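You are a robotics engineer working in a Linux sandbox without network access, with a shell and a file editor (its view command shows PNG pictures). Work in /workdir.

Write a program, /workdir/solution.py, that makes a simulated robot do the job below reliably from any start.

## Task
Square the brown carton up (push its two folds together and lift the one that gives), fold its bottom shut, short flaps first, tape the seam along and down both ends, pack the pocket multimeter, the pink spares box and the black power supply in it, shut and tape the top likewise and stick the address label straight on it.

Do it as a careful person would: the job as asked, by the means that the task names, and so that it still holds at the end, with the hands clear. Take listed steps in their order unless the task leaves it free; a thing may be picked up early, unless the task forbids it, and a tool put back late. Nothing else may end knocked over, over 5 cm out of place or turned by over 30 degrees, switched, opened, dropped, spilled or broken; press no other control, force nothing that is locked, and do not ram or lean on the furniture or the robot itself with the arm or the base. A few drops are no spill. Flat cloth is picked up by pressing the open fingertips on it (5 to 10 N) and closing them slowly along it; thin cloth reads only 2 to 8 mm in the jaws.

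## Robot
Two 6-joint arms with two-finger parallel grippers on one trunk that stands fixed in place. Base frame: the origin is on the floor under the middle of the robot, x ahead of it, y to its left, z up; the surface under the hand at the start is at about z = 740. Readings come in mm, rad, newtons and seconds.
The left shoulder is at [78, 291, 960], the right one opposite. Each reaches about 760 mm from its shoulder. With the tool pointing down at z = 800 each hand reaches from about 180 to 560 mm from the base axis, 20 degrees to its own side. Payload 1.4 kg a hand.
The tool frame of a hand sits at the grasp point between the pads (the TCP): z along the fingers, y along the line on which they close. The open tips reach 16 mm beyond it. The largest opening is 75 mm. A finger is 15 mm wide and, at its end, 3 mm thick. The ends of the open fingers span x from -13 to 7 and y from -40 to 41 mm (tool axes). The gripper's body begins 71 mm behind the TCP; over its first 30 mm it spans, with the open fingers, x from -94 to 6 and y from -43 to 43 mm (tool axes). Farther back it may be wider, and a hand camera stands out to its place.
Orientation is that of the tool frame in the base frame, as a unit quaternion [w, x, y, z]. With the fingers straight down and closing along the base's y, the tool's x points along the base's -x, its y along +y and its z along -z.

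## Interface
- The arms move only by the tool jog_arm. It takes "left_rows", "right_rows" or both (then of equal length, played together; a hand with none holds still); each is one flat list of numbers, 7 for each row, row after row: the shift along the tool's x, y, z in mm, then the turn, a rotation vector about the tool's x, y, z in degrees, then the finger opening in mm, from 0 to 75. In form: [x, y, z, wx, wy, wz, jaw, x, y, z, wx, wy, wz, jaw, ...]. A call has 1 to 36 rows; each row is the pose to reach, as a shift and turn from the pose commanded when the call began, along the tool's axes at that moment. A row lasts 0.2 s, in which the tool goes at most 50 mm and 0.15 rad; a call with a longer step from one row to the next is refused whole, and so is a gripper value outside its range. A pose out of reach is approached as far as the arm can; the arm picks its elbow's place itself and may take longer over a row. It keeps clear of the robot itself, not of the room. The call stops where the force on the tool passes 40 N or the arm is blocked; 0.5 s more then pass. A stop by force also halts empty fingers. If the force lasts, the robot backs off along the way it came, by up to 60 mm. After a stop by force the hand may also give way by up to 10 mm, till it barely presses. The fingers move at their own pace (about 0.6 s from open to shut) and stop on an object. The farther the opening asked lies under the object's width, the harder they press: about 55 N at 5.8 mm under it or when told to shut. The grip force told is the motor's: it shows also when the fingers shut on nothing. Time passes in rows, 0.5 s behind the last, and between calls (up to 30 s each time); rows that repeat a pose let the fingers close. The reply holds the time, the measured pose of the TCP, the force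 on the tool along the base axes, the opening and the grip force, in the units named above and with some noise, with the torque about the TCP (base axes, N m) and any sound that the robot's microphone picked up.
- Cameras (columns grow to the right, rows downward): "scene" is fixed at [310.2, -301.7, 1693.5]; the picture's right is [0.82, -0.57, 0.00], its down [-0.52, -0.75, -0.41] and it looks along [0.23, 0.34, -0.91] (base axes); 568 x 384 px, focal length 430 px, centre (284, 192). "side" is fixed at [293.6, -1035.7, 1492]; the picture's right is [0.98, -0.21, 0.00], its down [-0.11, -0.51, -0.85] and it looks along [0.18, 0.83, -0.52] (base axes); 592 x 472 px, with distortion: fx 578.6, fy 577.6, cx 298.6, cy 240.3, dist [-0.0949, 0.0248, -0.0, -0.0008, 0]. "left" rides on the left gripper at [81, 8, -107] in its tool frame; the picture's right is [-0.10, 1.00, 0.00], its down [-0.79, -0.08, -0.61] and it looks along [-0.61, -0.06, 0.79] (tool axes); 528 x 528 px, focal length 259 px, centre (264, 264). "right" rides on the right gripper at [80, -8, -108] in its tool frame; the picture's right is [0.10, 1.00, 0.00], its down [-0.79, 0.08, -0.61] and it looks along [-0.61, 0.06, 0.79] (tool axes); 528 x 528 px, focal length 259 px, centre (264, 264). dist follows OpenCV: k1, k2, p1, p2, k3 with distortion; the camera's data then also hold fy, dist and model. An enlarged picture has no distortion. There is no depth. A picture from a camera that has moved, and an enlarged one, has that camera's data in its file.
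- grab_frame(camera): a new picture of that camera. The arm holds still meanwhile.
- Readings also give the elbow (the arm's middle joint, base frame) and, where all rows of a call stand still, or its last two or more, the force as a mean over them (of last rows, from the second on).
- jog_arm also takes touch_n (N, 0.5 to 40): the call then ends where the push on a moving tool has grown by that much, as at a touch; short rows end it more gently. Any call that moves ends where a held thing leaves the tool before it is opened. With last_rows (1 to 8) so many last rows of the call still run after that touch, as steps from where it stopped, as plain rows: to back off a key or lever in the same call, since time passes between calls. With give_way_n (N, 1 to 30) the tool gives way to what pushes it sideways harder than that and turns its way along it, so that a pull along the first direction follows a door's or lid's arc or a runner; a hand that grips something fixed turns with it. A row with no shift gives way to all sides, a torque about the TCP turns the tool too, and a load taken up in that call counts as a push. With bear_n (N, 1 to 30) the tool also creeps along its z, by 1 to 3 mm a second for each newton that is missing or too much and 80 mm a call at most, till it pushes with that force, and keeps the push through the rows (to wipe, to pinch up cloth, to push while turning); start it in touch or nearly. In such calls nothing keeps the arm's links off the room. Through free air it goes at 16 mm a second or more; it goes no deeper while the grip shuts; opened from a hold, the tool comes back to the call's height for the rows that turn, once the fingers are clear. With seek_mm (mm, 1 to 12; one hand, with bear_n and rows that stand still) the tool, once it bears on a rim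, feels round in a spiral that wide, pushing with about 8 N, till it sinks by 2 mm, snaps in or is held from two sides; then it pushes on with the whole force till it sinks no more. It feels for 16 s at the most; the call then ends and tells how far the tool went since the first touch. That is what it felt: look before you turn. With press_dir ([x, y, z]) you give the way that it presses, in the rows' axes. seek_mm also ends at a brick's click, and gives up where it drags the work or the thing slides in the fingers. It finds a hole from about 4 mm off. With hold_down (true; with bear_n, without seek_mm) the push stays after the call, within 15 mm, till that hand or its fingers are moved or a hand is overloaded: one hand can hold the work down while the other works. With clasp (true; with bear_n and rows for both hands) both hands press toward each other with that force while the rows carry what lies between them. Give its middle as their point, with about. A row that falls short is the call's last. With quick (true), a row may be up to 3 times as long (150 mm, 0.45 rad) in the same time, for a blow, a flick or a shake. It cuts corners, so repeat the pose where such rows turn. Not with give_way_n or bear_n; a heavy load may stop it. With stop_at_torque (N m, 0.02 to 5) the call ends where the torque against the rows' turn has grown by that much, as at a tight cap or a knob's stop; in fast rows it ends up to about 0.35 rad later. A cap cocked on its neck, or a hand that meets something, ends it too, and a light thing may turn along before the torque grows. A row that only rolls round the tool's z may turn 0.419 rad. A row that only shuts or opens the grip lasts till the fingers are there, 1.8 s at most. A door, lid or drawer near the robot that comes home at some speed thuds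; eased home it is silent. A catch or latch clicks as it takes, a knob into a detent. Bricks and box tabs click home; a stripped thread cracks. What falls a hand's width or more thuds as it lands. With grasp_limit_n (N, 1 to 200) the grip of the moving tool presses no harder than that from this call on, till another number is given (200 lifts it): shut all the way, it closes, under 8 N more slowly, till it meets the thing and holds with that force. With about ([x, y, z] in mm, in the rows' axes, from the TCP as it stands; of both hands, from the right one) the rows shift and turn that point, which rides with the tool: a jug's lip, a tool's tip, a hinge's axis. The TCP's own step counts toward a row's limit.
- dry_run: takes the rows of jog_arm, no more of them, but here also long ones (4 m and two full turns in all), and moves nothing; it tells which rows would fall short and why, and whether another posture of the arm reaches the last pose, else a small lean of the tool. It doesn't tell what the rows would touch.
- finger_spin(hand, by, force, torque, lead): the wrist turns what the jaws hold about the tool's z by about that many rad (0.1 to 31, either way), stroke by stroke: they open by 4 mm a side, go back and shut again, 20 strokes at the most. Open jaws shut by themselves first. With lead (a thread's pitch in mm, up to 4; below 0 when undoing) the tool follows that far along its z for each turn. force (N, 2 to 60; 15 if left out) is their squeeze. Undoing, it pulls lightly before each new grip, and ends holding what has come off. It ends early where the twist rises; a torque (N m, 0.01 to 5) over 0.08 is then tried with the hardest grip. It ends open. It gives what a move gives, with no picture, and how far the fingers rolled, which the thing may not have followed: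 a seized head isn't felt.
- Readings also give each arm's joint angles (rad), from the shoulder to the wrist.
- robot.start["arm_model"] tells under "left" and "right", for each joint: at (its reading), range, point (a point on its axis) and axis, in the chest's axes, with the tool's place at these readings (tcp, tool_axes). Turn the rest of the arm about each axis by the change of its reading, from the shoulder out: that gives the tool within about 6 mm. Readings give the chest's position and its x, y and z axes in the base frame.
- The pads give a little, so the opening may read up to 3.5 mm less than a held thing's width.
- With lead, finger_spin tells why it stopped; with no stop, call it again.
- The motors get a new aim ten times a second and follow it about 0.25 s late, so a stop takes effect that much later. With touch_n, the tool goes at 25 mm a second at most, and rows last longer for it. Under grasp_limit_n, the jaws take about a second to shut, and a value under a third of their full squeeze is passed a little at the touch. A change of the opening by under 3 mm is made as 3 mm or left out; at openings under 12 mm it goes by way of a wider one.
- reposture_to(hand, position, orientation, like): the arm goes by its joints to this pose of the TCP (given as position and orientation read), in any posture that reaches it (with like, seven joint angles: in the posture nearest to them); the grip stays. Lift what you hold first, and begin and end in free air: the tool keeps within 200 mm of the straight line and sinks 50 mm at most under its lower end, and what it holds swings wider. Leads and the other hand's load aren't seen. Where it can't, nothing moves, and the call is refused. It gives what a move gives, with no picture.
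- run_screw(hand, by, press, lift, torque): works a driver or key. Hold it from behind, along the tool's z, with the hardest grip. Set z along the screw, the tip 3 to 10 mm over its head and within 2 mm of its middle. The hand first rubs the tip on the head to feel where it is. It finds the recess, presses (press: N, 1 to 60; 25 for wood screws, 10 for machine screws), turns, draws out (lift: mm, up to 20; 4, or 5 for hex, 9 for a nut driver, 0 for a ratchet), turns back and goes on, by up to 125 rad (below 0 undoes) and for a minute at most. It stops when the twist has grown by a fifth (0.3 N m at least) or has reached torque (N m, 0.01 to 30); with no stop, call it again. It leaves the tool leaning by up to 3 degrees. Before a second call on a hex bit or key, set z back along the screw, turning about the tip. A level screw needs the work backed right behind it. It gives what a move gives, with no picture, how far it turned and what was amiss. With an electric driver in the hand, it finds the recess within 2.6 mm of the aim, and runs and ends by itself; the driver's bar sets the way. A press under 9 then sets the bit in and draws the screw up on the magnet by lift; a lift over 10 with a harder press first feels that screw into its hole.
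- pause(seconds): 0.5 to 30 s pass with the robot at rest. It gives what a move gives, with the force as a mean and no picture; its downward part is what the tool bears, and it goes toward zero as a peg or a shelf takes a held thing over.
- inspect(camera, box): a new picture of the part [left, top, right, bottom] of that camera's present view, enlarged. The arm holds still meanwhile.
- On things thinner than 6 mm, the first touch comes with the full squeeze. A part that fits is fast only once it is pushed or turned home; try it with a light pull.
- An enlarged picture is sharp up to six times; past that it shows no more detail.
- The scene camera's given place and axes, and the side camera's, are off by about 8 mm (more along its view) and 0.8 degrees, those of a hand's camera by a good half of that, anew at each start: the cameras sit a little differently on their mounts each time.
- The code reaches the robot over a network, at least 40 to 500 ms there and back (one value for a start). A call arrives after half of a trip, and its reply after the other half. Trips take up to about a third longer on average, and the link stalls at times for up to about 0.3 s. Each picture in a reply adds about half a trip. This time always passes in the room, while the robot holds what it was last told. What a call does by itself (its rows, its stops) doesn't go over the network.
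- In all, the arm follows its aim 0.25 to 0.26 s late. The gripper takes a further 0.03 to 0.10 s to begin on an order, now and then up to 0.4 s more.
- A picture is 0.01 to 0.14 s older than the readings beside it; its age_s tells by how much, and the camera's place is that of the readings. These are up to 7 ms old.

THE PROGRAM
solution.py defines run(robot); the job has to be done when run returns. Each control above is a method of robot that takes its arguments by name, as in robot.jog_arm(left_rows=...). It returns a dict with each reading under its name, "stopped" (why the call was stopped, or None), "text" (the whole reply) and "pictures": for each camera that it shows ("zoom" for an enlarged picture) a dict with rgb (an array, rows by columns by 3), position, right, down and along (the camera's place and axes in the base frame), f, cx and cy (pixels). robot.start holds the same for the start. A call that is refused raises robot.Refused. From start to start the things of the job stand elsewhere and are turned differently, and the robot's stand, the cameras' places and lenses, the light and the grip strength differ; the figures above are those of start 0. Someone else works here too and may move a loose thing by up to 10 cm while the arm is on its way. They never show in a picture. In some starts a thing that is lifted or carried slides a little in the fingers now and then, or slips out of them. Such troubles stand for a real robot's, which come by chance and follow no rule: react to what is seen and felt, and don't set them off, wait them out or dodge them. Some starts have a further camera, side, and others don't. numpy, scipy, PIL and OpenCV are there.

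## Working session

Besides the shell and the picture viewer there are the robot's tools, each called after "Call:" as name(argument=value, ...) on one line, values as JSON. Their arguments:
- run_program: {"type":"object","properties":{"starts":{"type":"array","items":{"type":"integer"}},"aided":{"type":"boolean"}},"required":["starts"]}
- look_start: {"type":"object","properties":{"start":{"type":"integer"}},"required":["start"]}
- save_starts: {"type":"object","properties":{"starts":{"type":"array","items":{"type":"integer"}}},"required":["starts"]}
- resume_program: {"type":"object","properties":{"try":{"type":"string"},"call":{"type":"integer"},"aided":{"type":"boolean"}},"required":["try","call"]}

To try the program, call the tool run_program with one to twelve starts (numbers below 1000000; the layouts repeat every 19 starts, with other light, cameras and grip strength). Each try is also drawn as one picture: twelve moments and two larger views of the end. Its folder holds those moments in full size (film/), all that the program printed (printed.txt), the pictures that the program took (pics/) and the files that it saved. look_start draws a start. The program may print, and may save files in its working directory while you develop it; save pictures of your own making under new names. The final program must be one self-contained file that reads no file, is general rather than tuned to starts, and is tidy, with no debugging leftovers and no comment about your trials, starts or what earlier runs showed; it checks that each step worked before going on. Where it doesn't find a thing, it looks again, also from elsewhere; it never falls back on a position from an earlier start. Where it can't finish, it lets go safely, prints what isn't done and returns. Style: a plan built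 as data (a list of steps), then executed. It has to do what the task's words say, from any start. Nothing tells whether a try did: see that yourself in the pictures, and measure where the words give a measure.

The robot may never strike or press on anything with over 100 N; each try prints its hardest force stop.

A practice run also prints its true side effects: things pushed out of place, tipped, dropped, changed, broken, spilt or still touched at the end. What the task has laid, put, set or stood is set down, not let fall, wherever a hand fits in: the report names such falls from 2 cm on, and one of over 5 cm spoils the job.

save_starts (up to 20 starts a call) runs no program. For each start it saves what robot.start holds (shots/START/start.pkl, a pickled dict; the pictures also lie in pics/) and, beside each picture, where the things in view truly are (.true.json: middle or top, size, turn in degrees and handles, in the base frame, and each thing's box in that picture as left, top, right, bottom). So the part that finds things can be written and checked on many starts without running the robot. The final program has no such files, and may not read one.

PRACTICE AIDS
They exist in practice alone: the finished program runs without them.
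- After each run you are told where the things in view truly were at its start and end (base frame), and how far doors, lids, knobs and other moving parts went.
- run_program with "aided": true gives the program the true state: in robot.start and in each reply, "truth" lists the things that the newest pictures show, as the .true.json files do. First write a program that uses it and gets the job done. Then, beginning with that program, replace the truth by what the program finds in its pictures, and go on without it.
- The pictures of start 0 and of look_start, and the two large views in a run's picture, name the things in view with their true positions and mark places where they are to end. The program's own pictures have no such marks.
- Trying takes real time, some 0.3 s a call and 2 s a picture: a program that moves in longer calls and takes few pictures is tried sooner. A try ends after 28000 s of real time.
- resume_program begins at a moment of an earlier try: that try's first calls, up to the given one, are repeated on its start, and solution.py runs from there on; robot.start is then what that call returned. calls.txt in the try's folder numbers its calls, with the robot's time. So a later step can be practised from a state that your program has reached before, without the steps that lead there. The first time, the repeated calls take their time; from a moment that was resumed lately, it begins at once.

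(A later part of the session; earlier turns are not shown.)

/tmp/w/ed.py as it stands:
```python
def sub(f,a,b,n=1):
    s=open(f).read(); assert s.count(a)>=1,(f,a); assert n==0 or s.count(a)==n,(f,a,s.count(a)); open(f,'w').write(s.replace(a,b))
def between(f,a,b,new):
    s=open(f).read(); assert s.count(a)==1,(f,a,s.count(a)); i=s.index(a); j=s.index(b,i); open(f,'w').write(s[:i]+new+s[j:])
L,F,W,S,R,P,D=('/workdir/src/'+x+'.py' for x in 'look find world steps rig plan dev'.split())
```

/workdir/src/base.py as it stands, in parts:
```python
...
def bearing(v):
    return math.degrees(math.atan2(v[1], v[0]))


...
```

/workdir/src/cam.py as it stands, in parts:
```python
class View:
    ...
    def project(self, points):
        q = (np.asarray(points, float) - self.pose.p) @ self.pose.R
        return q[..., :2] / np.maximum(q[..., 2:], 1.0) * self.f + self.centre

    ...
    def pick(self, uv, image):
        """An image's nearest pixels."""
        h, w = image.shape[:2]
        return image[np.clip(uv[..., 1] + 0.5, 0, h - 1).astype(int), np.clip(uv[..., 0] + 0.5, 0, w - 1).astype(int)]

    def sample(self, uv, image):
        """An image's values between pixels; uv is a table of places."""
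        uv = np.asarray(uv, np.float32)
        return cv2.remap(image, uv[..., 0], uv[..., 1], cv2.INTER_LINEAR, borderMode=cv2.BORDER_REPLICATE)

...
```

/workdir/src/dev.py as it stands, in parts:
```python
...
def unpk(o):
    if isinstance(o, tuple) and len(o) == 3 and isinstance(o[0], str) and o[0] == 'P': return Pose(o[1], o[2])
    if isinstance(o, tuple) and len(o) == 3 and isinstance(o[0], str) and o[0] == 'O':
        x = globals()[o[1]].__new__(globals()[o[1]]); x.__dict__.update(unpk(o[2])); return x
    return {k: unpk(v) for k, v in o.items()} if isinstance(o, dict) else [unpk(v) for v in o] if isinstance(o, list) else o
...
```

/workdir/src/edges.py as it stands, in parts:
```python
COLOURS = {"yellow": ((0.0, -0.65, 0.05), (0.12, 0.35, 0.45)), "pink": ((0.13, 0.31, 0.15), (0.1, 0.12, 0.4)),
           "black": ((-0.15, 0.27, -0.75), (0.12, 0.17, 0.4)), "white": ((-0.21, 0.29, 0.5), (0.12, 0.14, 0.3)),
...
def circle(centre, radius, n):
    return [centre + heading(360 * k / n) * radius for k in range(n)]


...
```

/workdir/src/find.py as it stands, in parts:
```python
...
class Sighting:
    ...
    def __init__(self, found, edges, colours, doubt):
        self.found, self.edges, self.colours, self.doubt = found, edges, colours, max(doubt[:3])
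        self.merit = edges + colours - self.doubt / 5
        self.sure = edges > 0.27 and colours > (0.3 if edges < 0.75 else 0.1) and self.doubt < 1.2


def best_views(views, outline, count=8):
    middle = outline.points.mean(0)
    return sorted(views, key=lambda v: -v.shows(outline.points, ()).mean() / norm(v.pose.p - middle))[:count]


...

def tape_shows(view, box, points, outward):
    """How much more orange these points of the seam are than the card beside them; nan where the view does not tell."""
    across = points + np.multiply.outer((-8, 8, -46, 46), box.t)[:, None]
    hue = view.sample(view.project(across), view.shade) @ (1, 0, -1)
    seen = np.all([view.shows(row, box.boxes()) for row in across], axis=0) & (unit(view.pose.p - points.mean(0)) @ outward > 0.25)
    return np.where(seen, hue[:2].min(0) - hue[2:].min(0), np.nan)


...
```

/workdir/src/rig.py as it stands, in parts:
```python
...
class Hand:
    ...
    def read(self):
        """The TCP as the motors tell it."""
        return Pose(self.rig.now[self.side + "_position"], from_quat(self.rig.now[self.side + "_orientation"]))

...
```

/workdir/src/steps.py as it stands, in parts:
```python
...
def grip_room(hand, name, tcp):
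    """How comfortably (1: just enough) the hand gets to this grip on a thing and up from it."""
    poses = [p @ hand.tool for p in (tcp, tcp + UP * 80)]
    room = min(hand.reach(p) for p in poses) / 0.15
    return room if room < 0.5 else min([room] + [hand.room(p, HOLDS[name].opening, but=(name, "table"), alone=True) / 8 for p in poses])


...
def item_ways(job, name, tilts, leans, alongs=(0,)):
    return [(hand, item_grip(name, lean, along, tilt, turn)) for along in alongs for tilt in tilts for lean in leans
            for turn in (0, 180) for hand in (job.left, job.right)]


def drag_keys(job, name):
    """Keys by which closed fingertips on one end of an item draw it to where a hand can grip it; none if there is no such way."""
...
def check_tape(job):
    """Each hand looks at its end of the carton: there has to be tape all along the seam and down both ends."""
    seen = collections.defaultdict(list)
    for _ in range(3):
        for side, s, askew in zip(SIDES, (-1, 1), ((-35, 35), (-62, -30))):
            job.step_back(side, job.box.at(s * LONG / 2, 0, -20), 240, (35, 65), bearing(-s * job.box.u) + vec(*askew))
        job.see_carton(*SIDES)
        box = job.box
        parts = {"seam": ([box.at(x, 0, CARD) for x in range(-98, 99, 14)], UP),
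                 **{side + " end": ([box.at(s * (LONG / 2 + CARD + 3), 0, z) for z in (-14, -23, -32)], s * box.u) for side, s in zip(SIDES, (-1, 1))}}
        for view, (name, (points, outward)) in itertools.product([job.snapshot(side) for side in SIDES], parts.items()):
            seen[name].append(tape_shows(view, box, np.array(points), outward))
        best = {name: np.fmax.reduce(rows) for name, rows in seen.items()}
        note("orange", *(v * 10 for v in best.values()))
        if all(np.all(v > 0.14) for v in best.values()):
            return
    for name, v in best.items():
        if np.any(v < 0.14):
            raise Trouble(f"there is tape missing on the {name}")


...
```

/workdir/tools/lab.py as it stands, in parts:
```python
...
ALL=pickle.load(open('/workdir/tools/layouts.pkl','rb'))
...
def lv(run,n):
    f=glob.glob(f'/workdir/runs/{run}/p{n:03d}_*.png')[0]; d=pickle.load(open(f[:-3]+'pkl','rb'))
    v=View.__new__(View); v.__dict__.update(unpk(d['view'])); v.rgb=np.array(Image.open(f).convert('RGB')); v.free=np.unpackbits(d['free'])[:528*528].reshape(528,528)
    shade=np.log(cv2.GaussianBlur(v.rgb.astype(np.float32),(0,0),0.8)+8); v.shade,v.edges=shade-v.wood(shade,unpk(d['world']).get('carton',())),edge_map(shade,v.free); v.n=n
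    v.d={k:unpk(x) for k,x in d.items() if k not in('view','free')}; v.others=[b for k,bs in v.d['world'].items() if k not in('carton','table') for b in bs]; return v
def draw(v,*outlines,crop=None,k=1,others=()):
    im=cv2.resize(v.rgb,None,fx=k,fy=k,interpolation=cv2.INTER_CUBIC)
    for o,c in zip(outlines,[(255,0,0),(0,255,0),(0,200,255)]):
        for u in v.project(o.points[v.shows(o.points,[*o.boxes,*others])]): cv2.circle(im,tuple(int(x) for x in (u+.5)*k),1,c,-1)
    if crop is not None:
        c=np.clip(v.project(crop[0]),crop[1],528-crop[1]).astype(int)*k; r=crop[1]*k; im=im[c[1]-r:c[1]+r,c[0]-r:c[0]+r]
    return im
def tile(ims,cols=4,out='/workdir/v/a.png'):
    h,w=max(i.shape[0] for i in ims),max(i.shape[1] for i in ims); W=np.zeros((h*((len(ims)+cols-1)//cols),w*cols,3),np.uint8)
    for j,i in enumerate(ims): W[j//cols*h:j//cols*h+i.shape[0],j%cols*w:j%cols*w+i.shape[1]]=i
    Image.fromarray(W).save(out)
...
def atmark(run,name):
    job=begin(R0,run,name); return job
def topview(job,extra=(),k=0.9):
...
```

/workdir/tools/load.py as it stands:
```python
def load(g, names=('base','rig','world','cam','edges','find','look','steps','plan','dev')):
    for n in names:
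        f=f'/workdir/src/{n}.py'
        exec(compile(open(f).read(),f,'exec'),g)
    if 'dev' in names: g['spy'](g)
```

```bash
cd /workdir && cat > /tmp/w/c3.py <<'E'
exec(open('/workdir/tools/lab.py').read())
D={f[11:-4]:pickle.load(open(f,'rb')) for f in sorted(glob.glob('/tmp/w/col_*.pkl'))}
for name,col in ((SPARES,'pink'),(METER,'yellow'),(METER,'black'),(GUN,'orange'),(GUN,'blue')):
    A=np.vstack([d[name][2][col] for d in D.values()]); print(name,col,np.round(np.quantile(A,[.1,.25,.5,.75,.9],axis=0).T,2).tolist())
for r,d in D.items():
    a=d[SPARES][2]['pink']; q=np.quantile(a,[.25,.5,.75],axis=0)
    lk=lambda m,s:np.mean(np.exp(-np.sum(((a-m)/s)**2,-1)**2/4))
    print(r,' '.join('%.2f/%.2f/%.2f'%tuple(q[:,k]) for k in range(3)),'old %.2f new %.2f'%(lk((0.13,0.31,0.15),(0.1,0.12,0.4)),lk((0.16,0.31,0.03),(0.14,0.12,0.5))))
E
python3 /tmp/w/c3.py
```

```text
pink spares box pink [[-0.09, 0.0, 0.1, 0.17, 0.21], [0.3, 0.32, 0.34, 0.35, 0.37], [-0.08, 0.06, 0.15, 0.2, 0.26]]
pocket multimeter yellow [[-0.08, -0.04, 0.0, 0.04, 0.07], [-0.96, -0.74, -0.45, -0.2, -0.04], [-0.46, -0.18, 0.01, 0.14, 0.23]]
pocket multimeter black [[-0.24, -0.22, -0.17, -0.15, -0.13], [0.14, 0.17, 0.28, 0.31, 0.32], [-1.05, -0.84, -0.64, 0.2, 0.31]]
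tape gun orange [[0.03, 0.12, 0.18, 0.2, 0.22], [-0.54, -0.52, -0.43, -0.2, 0.09], [-0.18, -0.12, -0.08, -0.04, -0.0]]
tape gun blue [[-0.62, -0.59, -0.52, -0.43, -0.34], [0.52, 0.58, 0.63, 0.66, 0.69], [-0.3, -0.25, -0.2, -0.15, -0.08]]
062_start0 0.09/0.13/0.19 0.32/0.34/0.35 0.01/0.11/0.19 old 0.64 new 0.72
062_start14 -0.11/-0.06/0.03 0.32/0.33/0.35 0.20/0.21/0.26 old 0.35 new 0.39
062_start7 0.01/0.06/0.12 0.33/0.34/0.35 0.07/0.14/0.18 old 0.69 new 0.75
065_start2 -0.06/-0.03/0.07 0.32/0.34/0.35 0.05/0.12/0.19 old 0.39 new 0.50
065_start3 0.09/0.11/0.16 0.34/0.35/0.36 0.06/0.15/0.21 old 0.84 new 0.89
065_start5 0.13/0.15/0.18 0.33/0.34/0.35 0.01/0.14/0.20 old 0.89 new 0.97
065_start6 0.13/0.16/0.18 0.33/0.34/0.35 0.09/0.16/0.23 old 0.87 new 0.93
065_start8 0.11/0.14/0.18 0.33/0.35/0.36 0.10/0.14/0.18 old 0.85 new 0.89
068_start1 0.10/0.14/0.23 0.31/0.33/0.35 -0.10/0.10/0.20 old 0.73 new 0.89
068_start10 0.03/0.06/0.12 0.33/0.34/0.35 0.07/0.15/0.19 old 0.79 new 0.82
068_start13 0.01/0.04/0.08 0.32/0.34/0.36 0.10/0.16/0.21 old 0.68 new 0.75
068_start4 0.15/0.18/0.21 0.29/0.33/0.35 0.04/0.14/0.19 old 0.75 new 0.86
068_start9 0.10/0.13/0.17 0.33/0.35/0.36 0.06/0.13/0.16 old 0.92 new 0.94
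069_start11 0.07/0.13/0.19 0.30/0.33/0.35 -0.12/0.06/0.16 old 0.66 new 0.76
069_start12 -0.05/0.02/0.11 0.29/0.33/0.34 0.08/0.13/0.17 old 0.47 new 0.57
069_start15 -0.16/-0.06/0.02 0.35/0.36/0.38 0.13/0.20/0.23 old 0.21 new 0.29
069_start16 -0.00/0.04/0.14 0.32/0.34/0.36 0.06/0.15/0.22 old 0.64 new 0.71
069_start17 -0.10/-0.05/0.01 0.33/0.35/0.35 0.08/0.16/0.21 old 0.24 new 0.33
069_start18 0.16/0.18/0.21 0.31/0.34/0.35 0.04/0.08/0.15 old 0.86 new 0.94
```

```bash
cd /workdir && cat > /tmp/w/c4.py <<'E'
exec(open('/workdir/tools/lab.py').read())
ims=[]
for r,p in (('069_start15',unpk(ALL[15])[SPARES]),):
    vs=[lv(r,n) for n in range(1,29)]
    vs=best_views(vs,LOOKS[SPARES].at(p),6)
    for v in vs: ims.append(draw(v,crop=(p.p,70),k=2)); u=v.project(p@vec(0,0,28)).astype(int); print(v.n,v.rgb[u[1],u[0]],np.median(v.rgb.reshape(-1,3),0))
for n in (31,32): v=lv('069_start11',n); p=v.d['places'][SPARES]; ims.append(draw(v,crop=(p.p,70),k=2)); u=v.project(p@vec(30,15,28)).astype(int); print(v.n,v.rgb[u[1],u[0]],np.median(v.rgb.reshape(-1,3),0))
tile(ims,4)
E
python3 /tmp/w/c4.py
```

```text
4 [255 255 255] [200. 152.  98.]
7 [255 232 219] [207. 159. 106.]
8 [254 221 212] [166. 110.  84.]
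21 [254 209 196] [146. 103.  73.]
10 [255 234 224] [177. 127.  84.]
12 [230 174 113] [123.  84.  53.]
31 [192 174 144] [89. 79. 64.]
32 [184 170 149] [99. 82. 62.]
```

View /workdir/v/a.png

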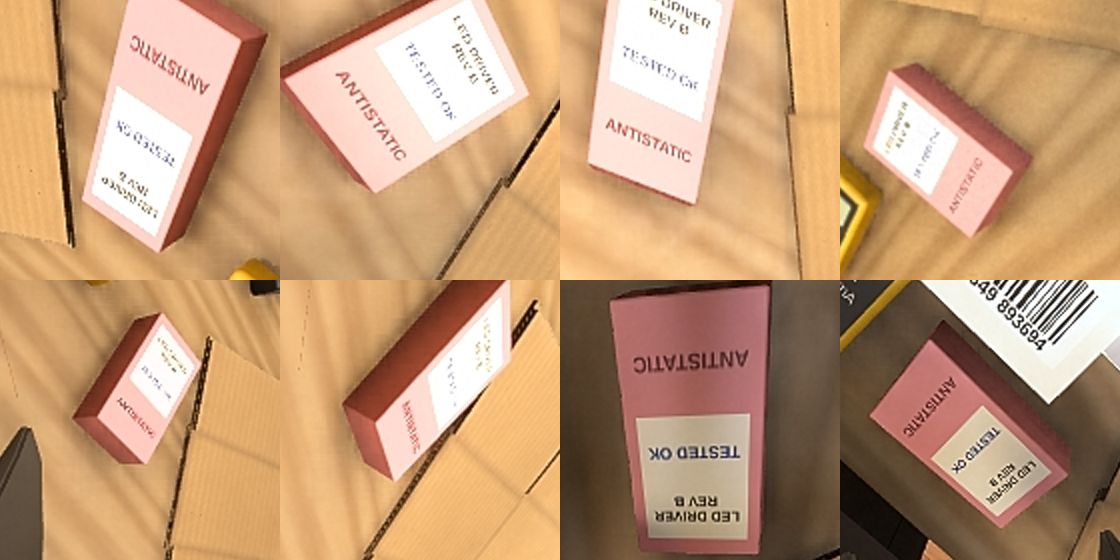

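```bash
cd /workdir && cat > /tmp/w/c5.py <<'E'
exec(open('/tmp/w/ed.py').read())
sub('/workdir/src/edges.py','"pink": ((0.13, 0.31, 0.15), (0.1, 0.12, 0.4))','"pink": ((0.09, 0.32, -0.02), (0.21, 0.1, 0.48))')
sub(F,'colours > (0.3 if edges < 0.75 else 0.1)','colours > np.interp(edges, (0.55, 0.75), (0.3, 0.1))')
E
python3 /tmp/w/c5.py; grep -nE 'orange|see box' runs/069_start18/log.txt | grep -B1 orange | cut -c1-60 | head -30; grep -nE 'orange|see box' runs/069_start11/log.txt | grep -B1 orange | cut -c1-60
```

```text
77:   see box p71 e0.50 d0.1  moved [10.2  1.8] err [ 1.2 -2
78:orange [9.4 8.9 8.5 8.6 8.9 8.5 8.7 8.6 8.5 8.5 8.5 8.5 8
79:   see box p75 e0.57 d0.1  moved [0.3 0.9] err [ 1.2 -2.4
80:orange [9.4 8.9 8.9 8.6 8.9 8.5 8.7 8.6 8.5 8.6 8.5 8.5 8
81:   see box p79 e0.52 d0.1  moved [1.3 0. ] err [ 0.2 -1.5
82:orange [9.4 8.9 8.9 8.8 8.9 8.8 8.7 8.7 8.5 8.6 8.5 8.5 8
--
114:   see box p93 e0.55 d0.1  moved [8.1 1.4] err [ 0.7 -2.
115:orange [9.  8.4 8.5 8.5 8.3 8.  8.3 8.3 8.8 8.5 8.6 8.4 
116:   see box p97 e0.57 d0.1  moved [0.4 0.2] err [ 0.7 -2.
117:orange [9.2 8.5 8.7 8.7 8.7 8.7 8.8 8.7 8.8 8.7 8.6 8.4 
118:   see box p101 e0.52 d0.1  moved [0.3 0.1] err [ 1.  -2
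119:orange [9.2 8.5 8.7 8.7 8.7 8.7 8.8 8.7 8.8 8.7 8.6 8.4 
--
233:   see box p161 e0.45 d0.1  moved [8.2 0.2] err [ 1.6 -2
234:orange [8.8 8.6 8.4 8.8 8.7 8.9 8.6 8.8 8.4 8.4 8.6 8.5 
235:   see box p165 e0.44 d0.1  moved [0.5 0.1] err [ 1.1 -2
236:orange [8.8 8.6 8.6 8.8 8.7 8.9 8.6 8.9 8.8 8.7 8.6 8.6 
83:   see box p71 e0.54 d0.1  moved [5.8 0.1] err [ 1.4 -2.1
84:orange [8.5 8.1 8.2 8.4 8.3 8.4 8.4 8.2 8.2 8.2 8.3 8.3 8
85:   see box p75 e0.53 d0.1  moved [0.9 0.2] err [ 0.8 -2.7
86:orange [8.5 8.1 8.2 8.4 8.3 8.4 8.4 8.2 8.2 8.3 8.3 8.3 8
```

```bash
cd /workdir && cat > /tmp/w/c6.py <<'E'
exec(open('/workdir/tools/lab.py').read())
ims=[]
for r,n in (('069_start18',78),('069_start18',82),('069_start18',96),('069_start18',100),('069_start11',74),('069_start11',78),('069_start18',164),('069_start18',168)):
    v=lv(r,n); b=v.d['box']; pts=np.array([b.at(LONG/2+CARD+3,0,z) for z in (-14,-23,-32)])
    im=draw(v,crop=(pts[1],70),k=2).copy(); c=np.clip(v.project(pts[1]),70,528-70).astype(int)
    ac=pts+np.multiply.outer((-8,8,-46,46),b.t)[:,None]
    for u in v.project(ac.reshape(-1,3)): cv2.circle(im,tuple(int(x) for x in (u-c+70+.5)*2),1,(0,255,0),-1)
    ims.append(im); s=v.sample(v.project(ac),v.shade)[:,1]; print(r,n,v.side,np.round(s@(1,0,-1)*10,1),np.round(s[:,1]*10,1),v.pick(v.project(ac[:,1]),v.rgb).tolist())
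tile(ims,4)
E
python3 /tmp/w/c6.py
```

```text
069_start18 78 right [2.5 2.2 1.6 1.6] [-2.6 -2.2 -3.4 -3. ] [[175, 108, 60], [180, 112, 63], [147, 98, 55], [155, 104, 59]]
069_start18 82 right [3.6 2.5 1.9 1.6] [-2.5 -1.9 -3.1 -2.3] [[153, 91, 46], [159, 98, 55], [128, 84, 45], [137, 93, 51]]
069_start18 96 right [3.3 3.3 1.8 1.7] [-3.4 -3.2 -3.8 -3.3] [[176, 106, 57], [179, 107, 57], [149, 100, 55], [157, 107, 59]]
069_start18 100 right [4.  3.7 1.9 1.8] [-3.9 -3.5 -4.  -3.5] [[162, 94, 47], [165, 99, 50], [138, 91, 50], [150, 99, 56]]
069_start11 74 right [3.4 2.8 1.8 1.7] [-3.3 -2.9 -3.7 -3.2] [[161, 102, 56], [164, 107, 60], [144, 100, 60], [148, 105, 62]]
069_start11 78 right [5.5 4.6 2.  2.1] [-4.4 -4.  -3.7 -3.5] [[155, 92, 42], [158, 96, 48], [143, 99, 58], [146, 103, 60]]
069_start18 164 right [6.7 4.9 1.8 1.7] [-2.6 -2.  -2.1 -1.8] [[144, 79, 29], [149, 85, 38], [125, 82, 44], [127, 84, 45]]
069_start18 168 right [6.5 4.9 1.1 1.2] [-3.  -2.4 -2.2 -2. ] [[147, 81, 29], [151, 85, 35], [132, 88, 48], [134, 88, 48]]
```

View /workdir/v/a.png

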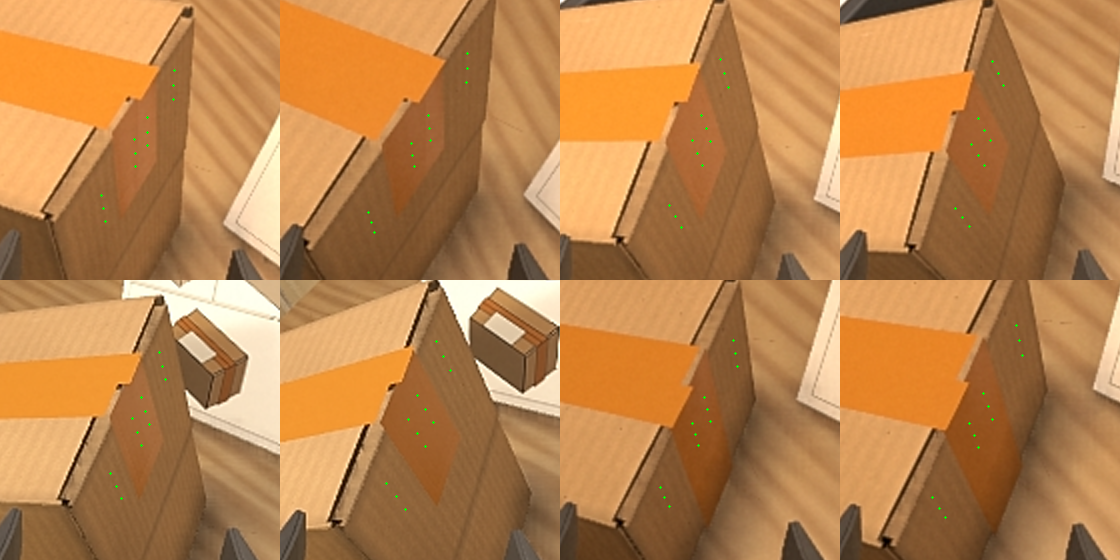

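```bash
cd /workdir && cat > /tmp/w/c7.py <<'E'
exec(open('/tmp/w/ed.py').read())
sub(F,'@ (1, 0, -1)','@ (2, -1, -1)')
sub(S,'v > 0.14','v > TAPE_HUE'); sub(S,'v < 0.14','v < TAPE_HUE')
sub(F,'def tape_shows(','TAPE_HUE = 0.08\n\n\ndef tape_shows(')
E
python3 /tmp/w/c7.py; for d in runs/06[2589]_start*; do echo -n "$d: "; grep -E '^MARK|see box' $d/log.txt | awk '/see box/{for(i=1;i<=NF;i++) if($i=="skew") s=$(i+1)} /^MARK/{if($2~/square|stood|short|long|tape|label/) printf "%s:%s ", $2, s}'; echo; done | sed 's/runs.//'; grep -h '^label' runs/06[2589]_start*/log.txt | sed 's/ lm.*//'
```

```text
062_start0: square:-3/-2 stood:2/2 short:2/2 long:2/3 tape:1/3 stood:-3/3 short2:-2/3 long2:-2/2 tape2:-3/2 label:-3/2 
062_start10: square:-2/-2 stood:2/2 short:2/3 long:1/2 tape:2/2 stood:-2/2 short2:-4/2 long2:-3/2 tape2:-3/2 
062_start14: square:-2/-2 stood:0/1 short:2/2 long:3/3 tape:2/3 stood:-3/3 short2:-3/3 long2:-4/3 tape2:-3/2 label:-3/3 
062_start16: square:-2/-2 stood:1/2 short:2/2 long:3/3 tape:2/3 
062_start7: square:-2/-2 stood:1/1 short:2/2 long:2/2 tape:1/2 stood:-3/2 short2:-4/2 long2:-5/2 tape2:-3/2 label:-3/2 
062_start9: square:-3/-2 stood:1/1 long:-0/1 
065_start1: square:-2/-2 stood:2/2 short:2/2 long:2/3 
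065_start2: square:-3/-2 stood:1/1 short:2/2 long:3/3 tape:2/3 stood:-2/3 short2:-3/3 long2:-3/2 tape2:-3/2 label:-2/2 
065_start3: square:1/5 stood:6/7 short:2/3 long:2/2 tape:2/3 stood:-2/2 short2:-2/2 long2:-3/3 tape2:-3/2 label:-5/2 
065_start4: square:-2/-2 
065_start5: square:-3/-2 short:0/1 long:1/2 tape:2/2 stood:-2/2 short2:-3/2 long2:-2/2 tape2:-1/2 label:-4/2 
065_start6: square:-2/-2 stood:2/2 short:2/2 long:2/2 tape:1/3 stood:-3/3 short2:-3/3 long2:-3/2 tape2:-3/2 label:-3/2 
065_start8: square:-3/-2 stood:1/2 short:3/3 long:2/3 tape:2/3 stood:-2/3 short2:-3/3 long2:-4/3 tape2:-4/3 label:-3/3 
068_start1: square:-3/-2 stood:3/3 short:3/3 long:2/3 tape:2/3 stood:-3/2 short2:-3/2 long2:-4/2 tape2:-3/2 label:-4/2 
068_start10: square:-2/-2 stood:1/2 short:3/3 long:2/3 tape:2/3 stood:-3/3 short2:-3/3 long2:-3/2 tape2:-1/2 label:0/2 
068_start11: 
068_start12: 
068_start13: square:-2/-2 stood:2/2 short:1/2 long:2/2 tape:1/2 stood:-3/2 short2:-3/2 long2:-3/2 tape2:-3/2 label:-2/2 
068_start4: square:-3/-2 stood:1/2 short:2/2 long:2/3 tape:2/3 stood:-2/3 short2:-2/3 long2:-3/2 tape2:-3/2 label:-2/2 
068_start9: square:-3/-2 stood:1/2 short:0/2 long:1/2 tape:1/2 stood:-2/2 short2:-2/2 long2:-5/2 tape2:-3/2 label:-3/2 
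069_start11: square:-2/-2 stood:1/1 short:2/1 long:2/3 tape:2/3 stood:-3/3 
069_start12: square:-3/-2 stood:1/1 short:2/2 long:1/2 tape:1/2 stood:-2/2 short2:-2/2 long2:-3/2 tape2:-3/2 label:-3/2 
069_start15: 
069_start16: square:-2/-2 stood:1/2 short:2/2 long:2/3 tape:2/2 stood:-3/2 short2:-3/2 long2:-3/2 tape2:-6/2 label:-2/2 
069_start17: square:-3/-2 stood:1/1 short:2/2 long:3/3 tape:2/3 stood:-2/3 short2:-3/3 long2:-3/2 tape2:-3/2 label:-4/2 
069_start18: square:-3/-2 stood:1/1 short:2/2 long:2/3 tape:2/2 stood:-3/2 short2:-3/2 long2:-5/2 tape2:-3/2 label:-3/2 
label 83.6 [ 1.8  2.6 -0.5] [0.  0.  0.5] [-0.7 -0.6  0.3] 
label 80.6 [-1.5  1.7 -0.3] [0.  0.  0.6] [-2.3  0.8  3.4] 
label 88.1 [-0.9  0.5 -2.7] [0.  0.  2.3] [-2.2  2.2  0. ] 
label 82.1 [ 1.  -3.  -0.2] [0.  0.  0.2] [0.1 0.3 0.6] 
label 84.6 [ 2.  -2.4  0.6] [0.  0.  0.4] [-0.6 -1.3  1.1] 
label 82.3 [ 1.  -2.6  0.3] [0.  0.  1.1] [-0.6 -0.2  0.1] 
label 90.9 [ 2.5  0.2 -2.4] [0.  0.  1.1] [-0.2  0.8 -0.5] 
label 83.0 [-1.2  0.8  0.8] [0.  0.  0.8] [-0.  -0.4  1.1] 
label 80.9 [-1.2  1.5 -2.4] [0.  0.  1.2] [-2.6  3.   0.7] 
label 77.5 [0.2 1.4 0.4] [0.  0.  0.1] [-0.2  0.6  0.5] 
label 82.2 [ 2.2 -4.5 -0. ] [0.  0.  1.5] [0.1 0.8 0.2] 
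label 90.2 [-1.4  0.2 -1.3] [ 0.   0.  -0.9] [-1.6  1.2  0.5] 
label 82.8 [0.9 0.7 0.3] [0.  0.  0.9] [-0.6 -0.3  0.7] 
label 78.4 [ 0.5  0.7 -2.7] [0.  0.  1.4] [-0.7  1.6 -2.8] 
label 77.7 [-3.4  2.6 -1.9] [ 0.  0. -1.] [ 0.9  0.9 -4.3] 
label 83.9 [0.1 4.4 0.1] [0.  0.  0.2] [0.2 0.1 0.5] 
label 81.1 [ 3.5  0.4 -1.8] [0.  0.  1.1] [-0.9  0.8 -1.7] 
```

```bash
cd /workdir && cat src/rig.py | sed -n 1,335p
```

```text
class Trouble(Exception):
    """A step did not work out."""


class Pose:
    def __init__(self, p, R=np.eye(3)):
        self.p, self.R = np.array(p, float), np.array(R, float)

    def __matmul__(self, other):
        if isinstance(other, Pose):
            return Pose(self.p + self.R @ other.p, self.R @ other.R)
        return np.asarray(other, float) @ self.R.T + self.p

    def __add__(self, shift):
        return Pose(self.p + shift, self.R)

    def __sub__(self, shift):
        return Pose(self.p - shift, self.R)

    def inv(self):
        return Pose(-self.R.T @ self.p, self.R.T)

    def toward(self, other, t):
        return Pose(self.p + (other.p - self.p) * t, self.R @ from_rotvec(rotvec(self.R.T @ other.R) * t))

    def turned(self, axis, deg, about=None):
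        about = self.p if about is None else about
        Q = rot(axis, deg)
        return Pose(about + Q @ (self.p - about), Q @ self.R)

    def gap(self, other):
        """Distance (mm) and angle (degrees) to another pose."""
        return norm(other.p - self.p), math.degrees(norm(rotvec(self.R.T @ other.R)))


ORIGIN, TIP = Pose((0, 0, 0)), Pose((3, 0, 16))
SPRINGS = vec(330, 280, 250, 11.5, 14, 10)
PLAY = np.radians(vec(0.035, 0.035, 0.035, 0.4, 0.4, 0.4))
FOOT_LEAN = np.radians(vec(0, -0.85, 0))
SWEEP = vec(500, 500, 400, 260, 200, 120)


def shoulder(side):
    return vec(60, 300 if side == "left" else -300, 960)


def pose_for(side, q):
    """The pose of the TCP at these joint angles."""
    s = 1.0 if side == "left" else -1.0
    r, n = heading(math.degrees(-s * q[0])), heading(math.degrees(-s * q[0]) + 90)
    fore, pitch, yaw = q[1] + q[2] - FORE_BEND, q[1] + q[2] + q[3], s * (q[4] - math.pi / 2)
    link = r * math.sin(pitch) + UP * math.cos(pitch)
    w = (shoulder(side) + r * (20 + UPPER * math.sin(q[1]) + FORE * math.sin(fore))
         + UP * (UPPER * math.cos(q[1]) + FORE * math.cos(fore)) + link * WRIST)
    z = link * math.cos(yaw) + n * math.sin(yaw)
    x0 = cross(n, link)
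    x = x0 * math.cos(q[5]) - s * cross(z, x0) * math.sin(q[5])
    return Pose(w + z * HAND + x * CRANK, np.column_stack([x, cross(z, x), z]))


def own_weight(side, q):
    """The torques (N m) that the arm's own weight puts on its joints."""
    s = 1.0 if side == "left" else -1.0
    upper, fore, pitch = UPPER * math.sin(q[1]), FORE * math.sin(q[1] + q[2] - FORE_BEND), q[1] + q[2] + q[3]
    yaw = s * (q[4] - math.pi / 2)
    hand = (WRIST + 50 * math.cos(yaw)) * math.sin(pitch)
    return vec(0, 2.95 * upper + 1.72 * fore + hand, 1.72 * fore + hand, hand, 50 * s * math.sin(yaw) * math.cos(pitch), 0) / 102


def jacobian(side, q, tool=TIP):
    """Shift (m) and turn (rad) of the working point for a radian of each joint."""
    at, columns = pose_for(side, q) @ tool, []
    for k in range(6):
        near = pose_for(side, q + np.eye(6)[k] * 1e-4) @ tool
        D = near.R @ at.R.T
        columns.append(vec(*(near.p - at.p) / 1000, D[2, 1], D[0, 2], D[1, 0]) / 1e-4)
    return np.column_stack(columns)


class Flaws:
    """How an arm differs from its readings: the joints' zeros, the place of its foot and the slip of its camera."""
    SPREAD = vec(0.012, 0.012, 0.015, 0.05, 0.025, 0.03, 11, 3, 3, 0.005, 0.005, 0.004, 3, 3, 9, 0.006, 0.006, 0.006)

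    def __init__(self, side, x=np.zeros(18)):
        x, foot = x * self.SPREAD, Pose(shoulder(side))
        self.side, self.zero, self.slip = side, x[:6], Pose(x[12:15], from_rotvec(x[15:]))
        self.base = foot @ Pose(x[6:9], from_rotvec(x[9:12] + FOOT_LEAN)) @ foot.inv()

    def true(self, read, strain=lambda q: 0.0):
        """The TCP as it truly is when the motors tell read."""
        q = joints_for(self.side, read.p, read.R)[0] + self.zero
        return self.base @ pose_for(self.side, q + PLAY * (own_weight(self.side, q) - strain(q)))

    def joints(self, tcp):
        """The true joint angles for a pose of the TCP, and the room left to their limits."""
        tcp = self.base.inv() @ tcp
        return joints_for(self.side, tcp.p, tcp.R, self.zero)


class Hand:
    """One arm: its working point (tool), where that is to be (goal) and what it is to exert there (push)."""

    def __init__(self, side, rig):
        self.side, self.rig = side, rig
        self.tool, self.load, self.held, self.carried = TIP, None, None, None
        self.flaws, self.push, self.bias = Flaws(side), np.zeros(3), np.zeros(6)
        self.aim, self.goal, self.astray = self.read, self.pose, False
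        self.jaw = float(np.clip(self.width, 0, 75))

    @property
    def other(self):
        return self.rig.right if self is self.rig.left else self.rig.left

    @property
    def read(self):
        """The TCP as the motors tell it."""
        return Pose(self.rig.now[self.side + "_position"], from_quat(self.rig.now[self.side + "_orientation"]))

    @property
    def pose(self):
        """The working point as it truly is."""
        return self.flaws.true(self.read, lambda q: self.strain(q, self.push)) @ self.tool

    @property
    def width(self):
        return self.rig.now[self.side + "_grip_width"]

    @property
    def force(self):
        return np.array(self.rig.now[self.side + "_force"])

    @property
    def miss(self):
        return self.pose.p - self.goal.p

    def use(self, tool, load=None):
        """Work with another point of the hand; load is the weight (N) it carries and its place from that point."""
        self.goal = self.goal @ self.tool.inv() @ tool
        self.tool, self.load, self.bias = tool, load, np.zeros(6)

    def joints(self, pose):
        return self.flaws.joints(pose @ self.tool.inv())[0]

    def posed(self, q):
        return self.flaws.base @ pose_for(self.side, q) @ self.tool

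    def reach(self, pose):
        return self.flaws.joints(pose @ self.tool.inv())[1]

    def balls(self, pose=None, jaw=None):
        return arm_balls(self.side, (pose or self.goal) @ self.tool.inv(), self.jaw if jaw is None else jaw, self.carried)

    def room(self, pose, jaw=None, but=(), alone=False):
        """How far the arm would be from the things around it and, unless alone, from the other arm."""
        balls = self.balls(pose, jaw)
        room = clearance(balls, self.rig.things(*but))
        room = min(room, np.min(balls[:-FOREARM_BALLS, 0] - balls[:-FOREARM_BALLS, 3]) - TRUNK_FRONT)
        return room if alone else min(room, apart(balls, self.other.balls()) - 10)

    def ease(self, pose, jaw, near, carton, beside=None):
        """Turn a pose about its working point no more than it takes to be in reach and clear of things and of the balls beside it."""
        boxes = [b for b in self.rig.things("carton") + carton if b.distance(pose.p) < 420]
        turned = lambda w: Pose(pose.p, pose.R @ from_rotvec(w))

        def lacks(w):
            balls = self.balls(turned(w), jaw)
            need = np.minimum(0.16 * np.linalg.norm(balls[:, :3] - pose.p, axis=1) - 4, 10) + balls[:, 3]
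            rooms = [b.distance(balls[:, :3]) for b in boxes]
            if beside is not None:
                rooms.append(np.min(cdist(balls[:, :3], beside[:, :3]) - beside[:, 3], axis=1))
            return np.concatenate([w * 12, [150 * max(0.0, 0.17 - self.reach(turned(w)))], np.maximum(need - np.min(rooms, axis=0), 0)])

        first = np.zeros(3) if near is None else rotvec(pose.R.T @ near.R)
        return turned(least_squares(lacks, first, x_scale=0.1, max_nfev=25, ftol=1e-3).x)

    def strain(self, q, push):
        """The joint torques that it takes to exert push and to bear the load."""
        if not self.load and not push.any():
            return np.zeros(6)
        weight, place = self.load or (0.0, np.zeros(3))
        torque = cross((pose_for(self.side, q) @ self.tool).R @ place / 1000, UP * weight)
        return jacobian(self.side, q, self.tool).T @ vec(*push + UP * weight, *torque)

    def command(self, goal, push):
        """The TCP pose to ask for, so that the springy joints leave the working point at goal."""
        q = self.joints(goal)
        give = self.strain(q, push) * (1 / SPRINGS + PLAY) - PLAY * own_weight(self.side, q)
        return pose_for(self.side, q - self.flaws.zero + self.bias + give)

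    def trim(self, *held, gain=0.9):
        """Correct for what the hand missed its goal by, except along the directions in which something holds it."""
        for n in held:
            self.goal = self.goal + n * (n @ self.miss)
        q = self.joints(self.goal)
        J = jacobian(self.side, q, self.tool)
        slip = vec(*-self.miss / 1000, *rotvec(self.goal.R @ self.pose.R.T))
        free = np.eye(6) - sum(np.outer(vec(*n, 0, 0, 0), vec(*n, 0, 0, 0)) for n in held)
        give = free @ (J / SPRINGS) @ J.T @ free
        self.bias = self.bias + gain * J.T @ np.linalg.solve(give + np.eye(6) * 1e-5, free @ slip) / SPRINGS


class Rig:
    """The robot, moved by poses in the base frame."""

    def __init__(self, robot):
        self.robot, self.now = robot, robot.start
        self.left, self.right = Hand("left", self), Hand("right", self)
        self.hands = {"left": self.left, "right": self.right}
        self.world = {"table": [TABLE_TOP], "stand": STAND}

    def things(self, *but):
        return [box for name, boxes in self.world.items() if name not in but for box in boxes]

    def heard(self, sound):
        return bool(re.search(rf"^heard.*\b{sound}\b", self.now["text"], re.MULTILINE))

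    def go(self, *keys, speed=200.0, turn=40.0, rest=2, **options):
        """Move through keys ({side: pose, side_push: force, side_jaw: opening}); returns why it stopped, or None."""
        hands = [h for s, h in self.hands.items() if any(k.startswith(s) for key in keys for k in key)]
        rows = {h.side: [] for h in hands}
        last = {h.side: h.aim for h in hands}
        for key in keys:
            ends = {h.side: (key.get(h.side, h.goal), key.get(h.side + "_push", h.push)) for h in hands}
            gaps = [h.goal.gap(ends[h.side][0]) for h in hands]
            parts = max([1] + [math.ceil(max(d / 120, a / 25)) for d, a in gaps])
            for k in range(1, parts + 1):
                aims = {h.side: h.command(h.goal.toward(ends[h.side][0], k / parts),
                                          h.push + (ends[h.side][1] - h.push) * k / parts) for h in hands}
                step, swing = min(48.0, key.get("speed", speed) * 0.2), min(8.2, key.get("turn", turn) * 0.2)
                n = max([key.get("rows", 1)] + [math.ceil(max(d / step, a / swing) - 1e-6)
                                                for d, a in (last[s].gap(aims[s]) for s in aims)])
                for h in hands:
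                    jaw = key.get(h.side + "_jaw", h.jaw)
                    rows[h.side] += [(last[h.side].toward(aims[h.side], (i + 1) / n), jaw) for i in range(n)]
                last = aims
            for h in hands:
                h.goal, h.push = ends[h.side]
                h.jaw = key.get(h.side + "_jaw", h.jaw)
        return self.play({s: r + r[-1:] * rest for s, r in rows.items()}, **options)

    def move(self, *keys, **options):
        why = self.go(*keys, **options)
        if why:
            raise Trouble(f"a hand was stopped: {why}")

    def play(self, rows, **options):
        for first in range(0, max(len(r) for r in rows.values()), 36):
            args = {}
            for s, r in rows.items():
                back, flat = self.hands[s].aim.inv(), []
                for pose, jaw in r[first:first + 36]:
                    step = back @ pose
                    flat += [*step.p, *np.degrees(rotvec(step.R)), np.clip(jaw, 0, 75)]
                args[s + "_rows"] = [round(float(x), 4) for x in flat]
            self.now = self.robot.jog_arm(**args, **options)
            short = [float(a) + 100 * float(b) for a, b in re.findall(r"short by ([\d.]+) mm and ([\d.]+) rad", self.now["text"])]
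            why = self.now["stopped"] or ("out of reach" if max(short, default=0) > 9 else None)
            for s, r in rows.items():
                hand = self.hands[s]
                hand.astray = hand.astray or bool(why or short)
                hand.aim = hand.read if why else r[first:first + 36][-1][0]
                if why:
                    hand.push, hand.bias = np.zeros(3), np.zeros(6)
                    hand.goal = hand.pose
            if why:
                return why
        return None

    def way(self, side, goal, jaw):
        """Poses that lead the hand to goal through free air: trees grown in the joints from both ends, then straightened."""
        hand, dice = self.hands[side], np.random.default_rng(0)
        jaw = max(jaw, hand.jaw)
        ends = [hand.joints(p) for p in (hand.goal, goal)]
        rooms = [hand.room(p, jaw) - 2 for p in (hand.goal, goal)]
        length = lambda a, b: np.linalg.norm((a - b) * SWEEP, axis=-1)
        steps = lambda a, b: np.linspace(a, b, 2 + int(length(a, b) / 18))[1:]

        def free(q):
            needs = [max(r, r * math.exp(-length(q, e) / 120)) + 0.08 * length(q, e) for r, e in zip(rooms, ends)]
            return hand.room(hand.posed(q), jaw) >= min(22.0, *needs)

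        def grow(tree, to):
            route = min(tree, key=lambda route: length(route[-1], to))
            for q in itertools.takewhile(free, steps(route[-1], to)):
                route = route + [q]
                tree.append(route)
            return route

        trees = [[[q]] for q in ends]
        routes = [grow(trees[0], ends[1]), [ends[1]]]
        for k in itertools.count():
            if length(routes[0][-1], routes[1][-1]) < 1e-6:
                break
            if k > 1500:
                raise Trouble(f"no free way for the {side} hand")
            q = ends[0] + (ends[1] - ends[0]) * dice.uniform() + dice.normal(0, 0.25 + min(k, 300) / 600, 6)
            routes[k % 2] = grow(trees[k % 2], np.clip(q, LIMITS[:, 0] + 0.25, LIMITS[:, 1] - 0.15))
            routes[1 - k % 2] = grow(trees[1 - k % 2], routes[k % 2][-1])
        route = routes[0] + routes[1][-2::-1]
        for _ in range(40 if k else 0):
            i, j = sorted(dice.integers(0, len(route), 2))
            if j > i + 2 and all(free(q) for q in steps(route[i], route[j])):
                route[i + 1:j + 1] = list(steps(route[i], route[j]))
        return [hand.posed(q) for q in route[2:-1:2]] + [goal]

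    def travel(self, side, goal, jaw=None, speed=230.0, **options):
        """Move one hand through free air."""
        hand = self.hands[side]
        jaw = hand.jaw if jaw is None else jaw
        hand.bias = np.zeros(6)
        keys = [{side: p, side + "_push": np.zeros(3), side + "_jaw": jaw} for p in self.way(side, goal, jaw)]
        self.move(*keys, speed=speed, **options)
        if hand.astray:
            with contextlib.suppress(self.robot.Refused):
                self.now = self.robot.reposture_to(hand=side, position=hand.aim.p.tolist(), orientation=to_quat(hand.aim.R),
                                                   like=self.now[side + "_joint angles"])
                hand.astray = False

    def let_go(self, *sides):
        """Stop pushing, and leave the hands where they are."""
        for side in sides:
            self.hands[side].bias = np.zeros(6)
        self.go({**{s: Pose(self.hands[s].pose.p, self.hands[s].goal.R) for s in sides}, **{s + "_push": np.zeros(3) for s in sides}},
                speed=80, rest=0)

    def grip(self, side, opening, **options):
        return self.go({side + "_jaw": opening}, rest=1, **options)

    def pause(self, seconds=0.5):
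        self.now = self.robot.pause(seconds=seconds)
```

```bash
cd /workdir && cat > /tmp/w/c8.py <<'E'
exec(open('/workdir/tools/lab.py').read())
ims=[]
for m in ('share','stood'):
    job=atmark('069_start11',m); ims.append(topview(job,k=0.6)); print(m,job.edge,job.brink,{n.split()[-1]:(np.round(p.p[:2]).tolist(),round(bearing(p.R[:,0]))) for n,p in job.places.items()})
    for name in (METER,SPARES):
        t=time.time(); k=drag_keys(job,name); print(name,[{s:np.round(p.p) for s,p in x.items()} for x in k],time.time()-t)
        ways=item_ways(job, name, (0, 6, -6, 12, -12), (0, 15, -15, 30, -30, 45, -45, 58, -58), (0, 22, -22))
        print(sorted([(round(grip_room(h,name,job.places[name]@g),2),h.side) for h,g in ways])[-4:])
im=np.array(Image.open(sorted(glob.glob('/workdir/runs/069_start11/s*trouble_scene.png'))[-1]).convert('RGB')); ims.append(im)
tile(ims,2)
E
python3 /tmp/w/c8.py
```

```text
share 152.0 368.0 {'carton': ([273.0, -183.0], -56), 'multimeter': ([227.0, 106.0], -6), 'box': ([226.0, 8.0], -86), 'supply': ([521.0, 82.0], -157), 'label': ([338.0, 56.0], -84), 'gun': ([466.0, -594.0], 2), 'leaflet': ([609.0, -249.0], -84)}
pocket multimeter [{'left': array([265., 102., 837.])}, {'left': array([265., 102., 767.])}, {'left': array([265., 207., 767.])}] 0.5454449653625488
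[(np.float64(0.43), 'right'), (np.float64(0.46), 'left'), (np.float64(0.47), 'right'), (np.float64(0.48), 'left')]
pink spares box [] 0.5458996295928955
[(np.float64(1.11), 'left'), (np.float64(1.22), 'left'), (np.float64(1.34), 'left'), (np.float64(1.62), 'left')]
stood 152.0 368.0 {'carton': ([389.0, -245.0], -97), 'multimeter': ([228.0, 106.0], -5), 'box': ([179.0, -35.0], -80), 'supply': ([521.0, 82.0], -157), 'label': ([338.0, 56.0], -84), 'gun': ([466.0, -593.0], 31), 'leaflet': ([609.0, -249.0], -84)}
pocket multimeter [] 1.2609913349151611
[(np.float64(0.46), 'right'), (np.float64(0.47), 'left'), (np.float64(0.48), 'left'), (np.float64(0.5), 'right')]
pink spares box [] 2.631889581680298
[(np.float64(0.11), 'left'), (np.float64(0.36), 'right'), (np.float64(0.41), 'right'), (np.float64(0.43), 'right')]
```

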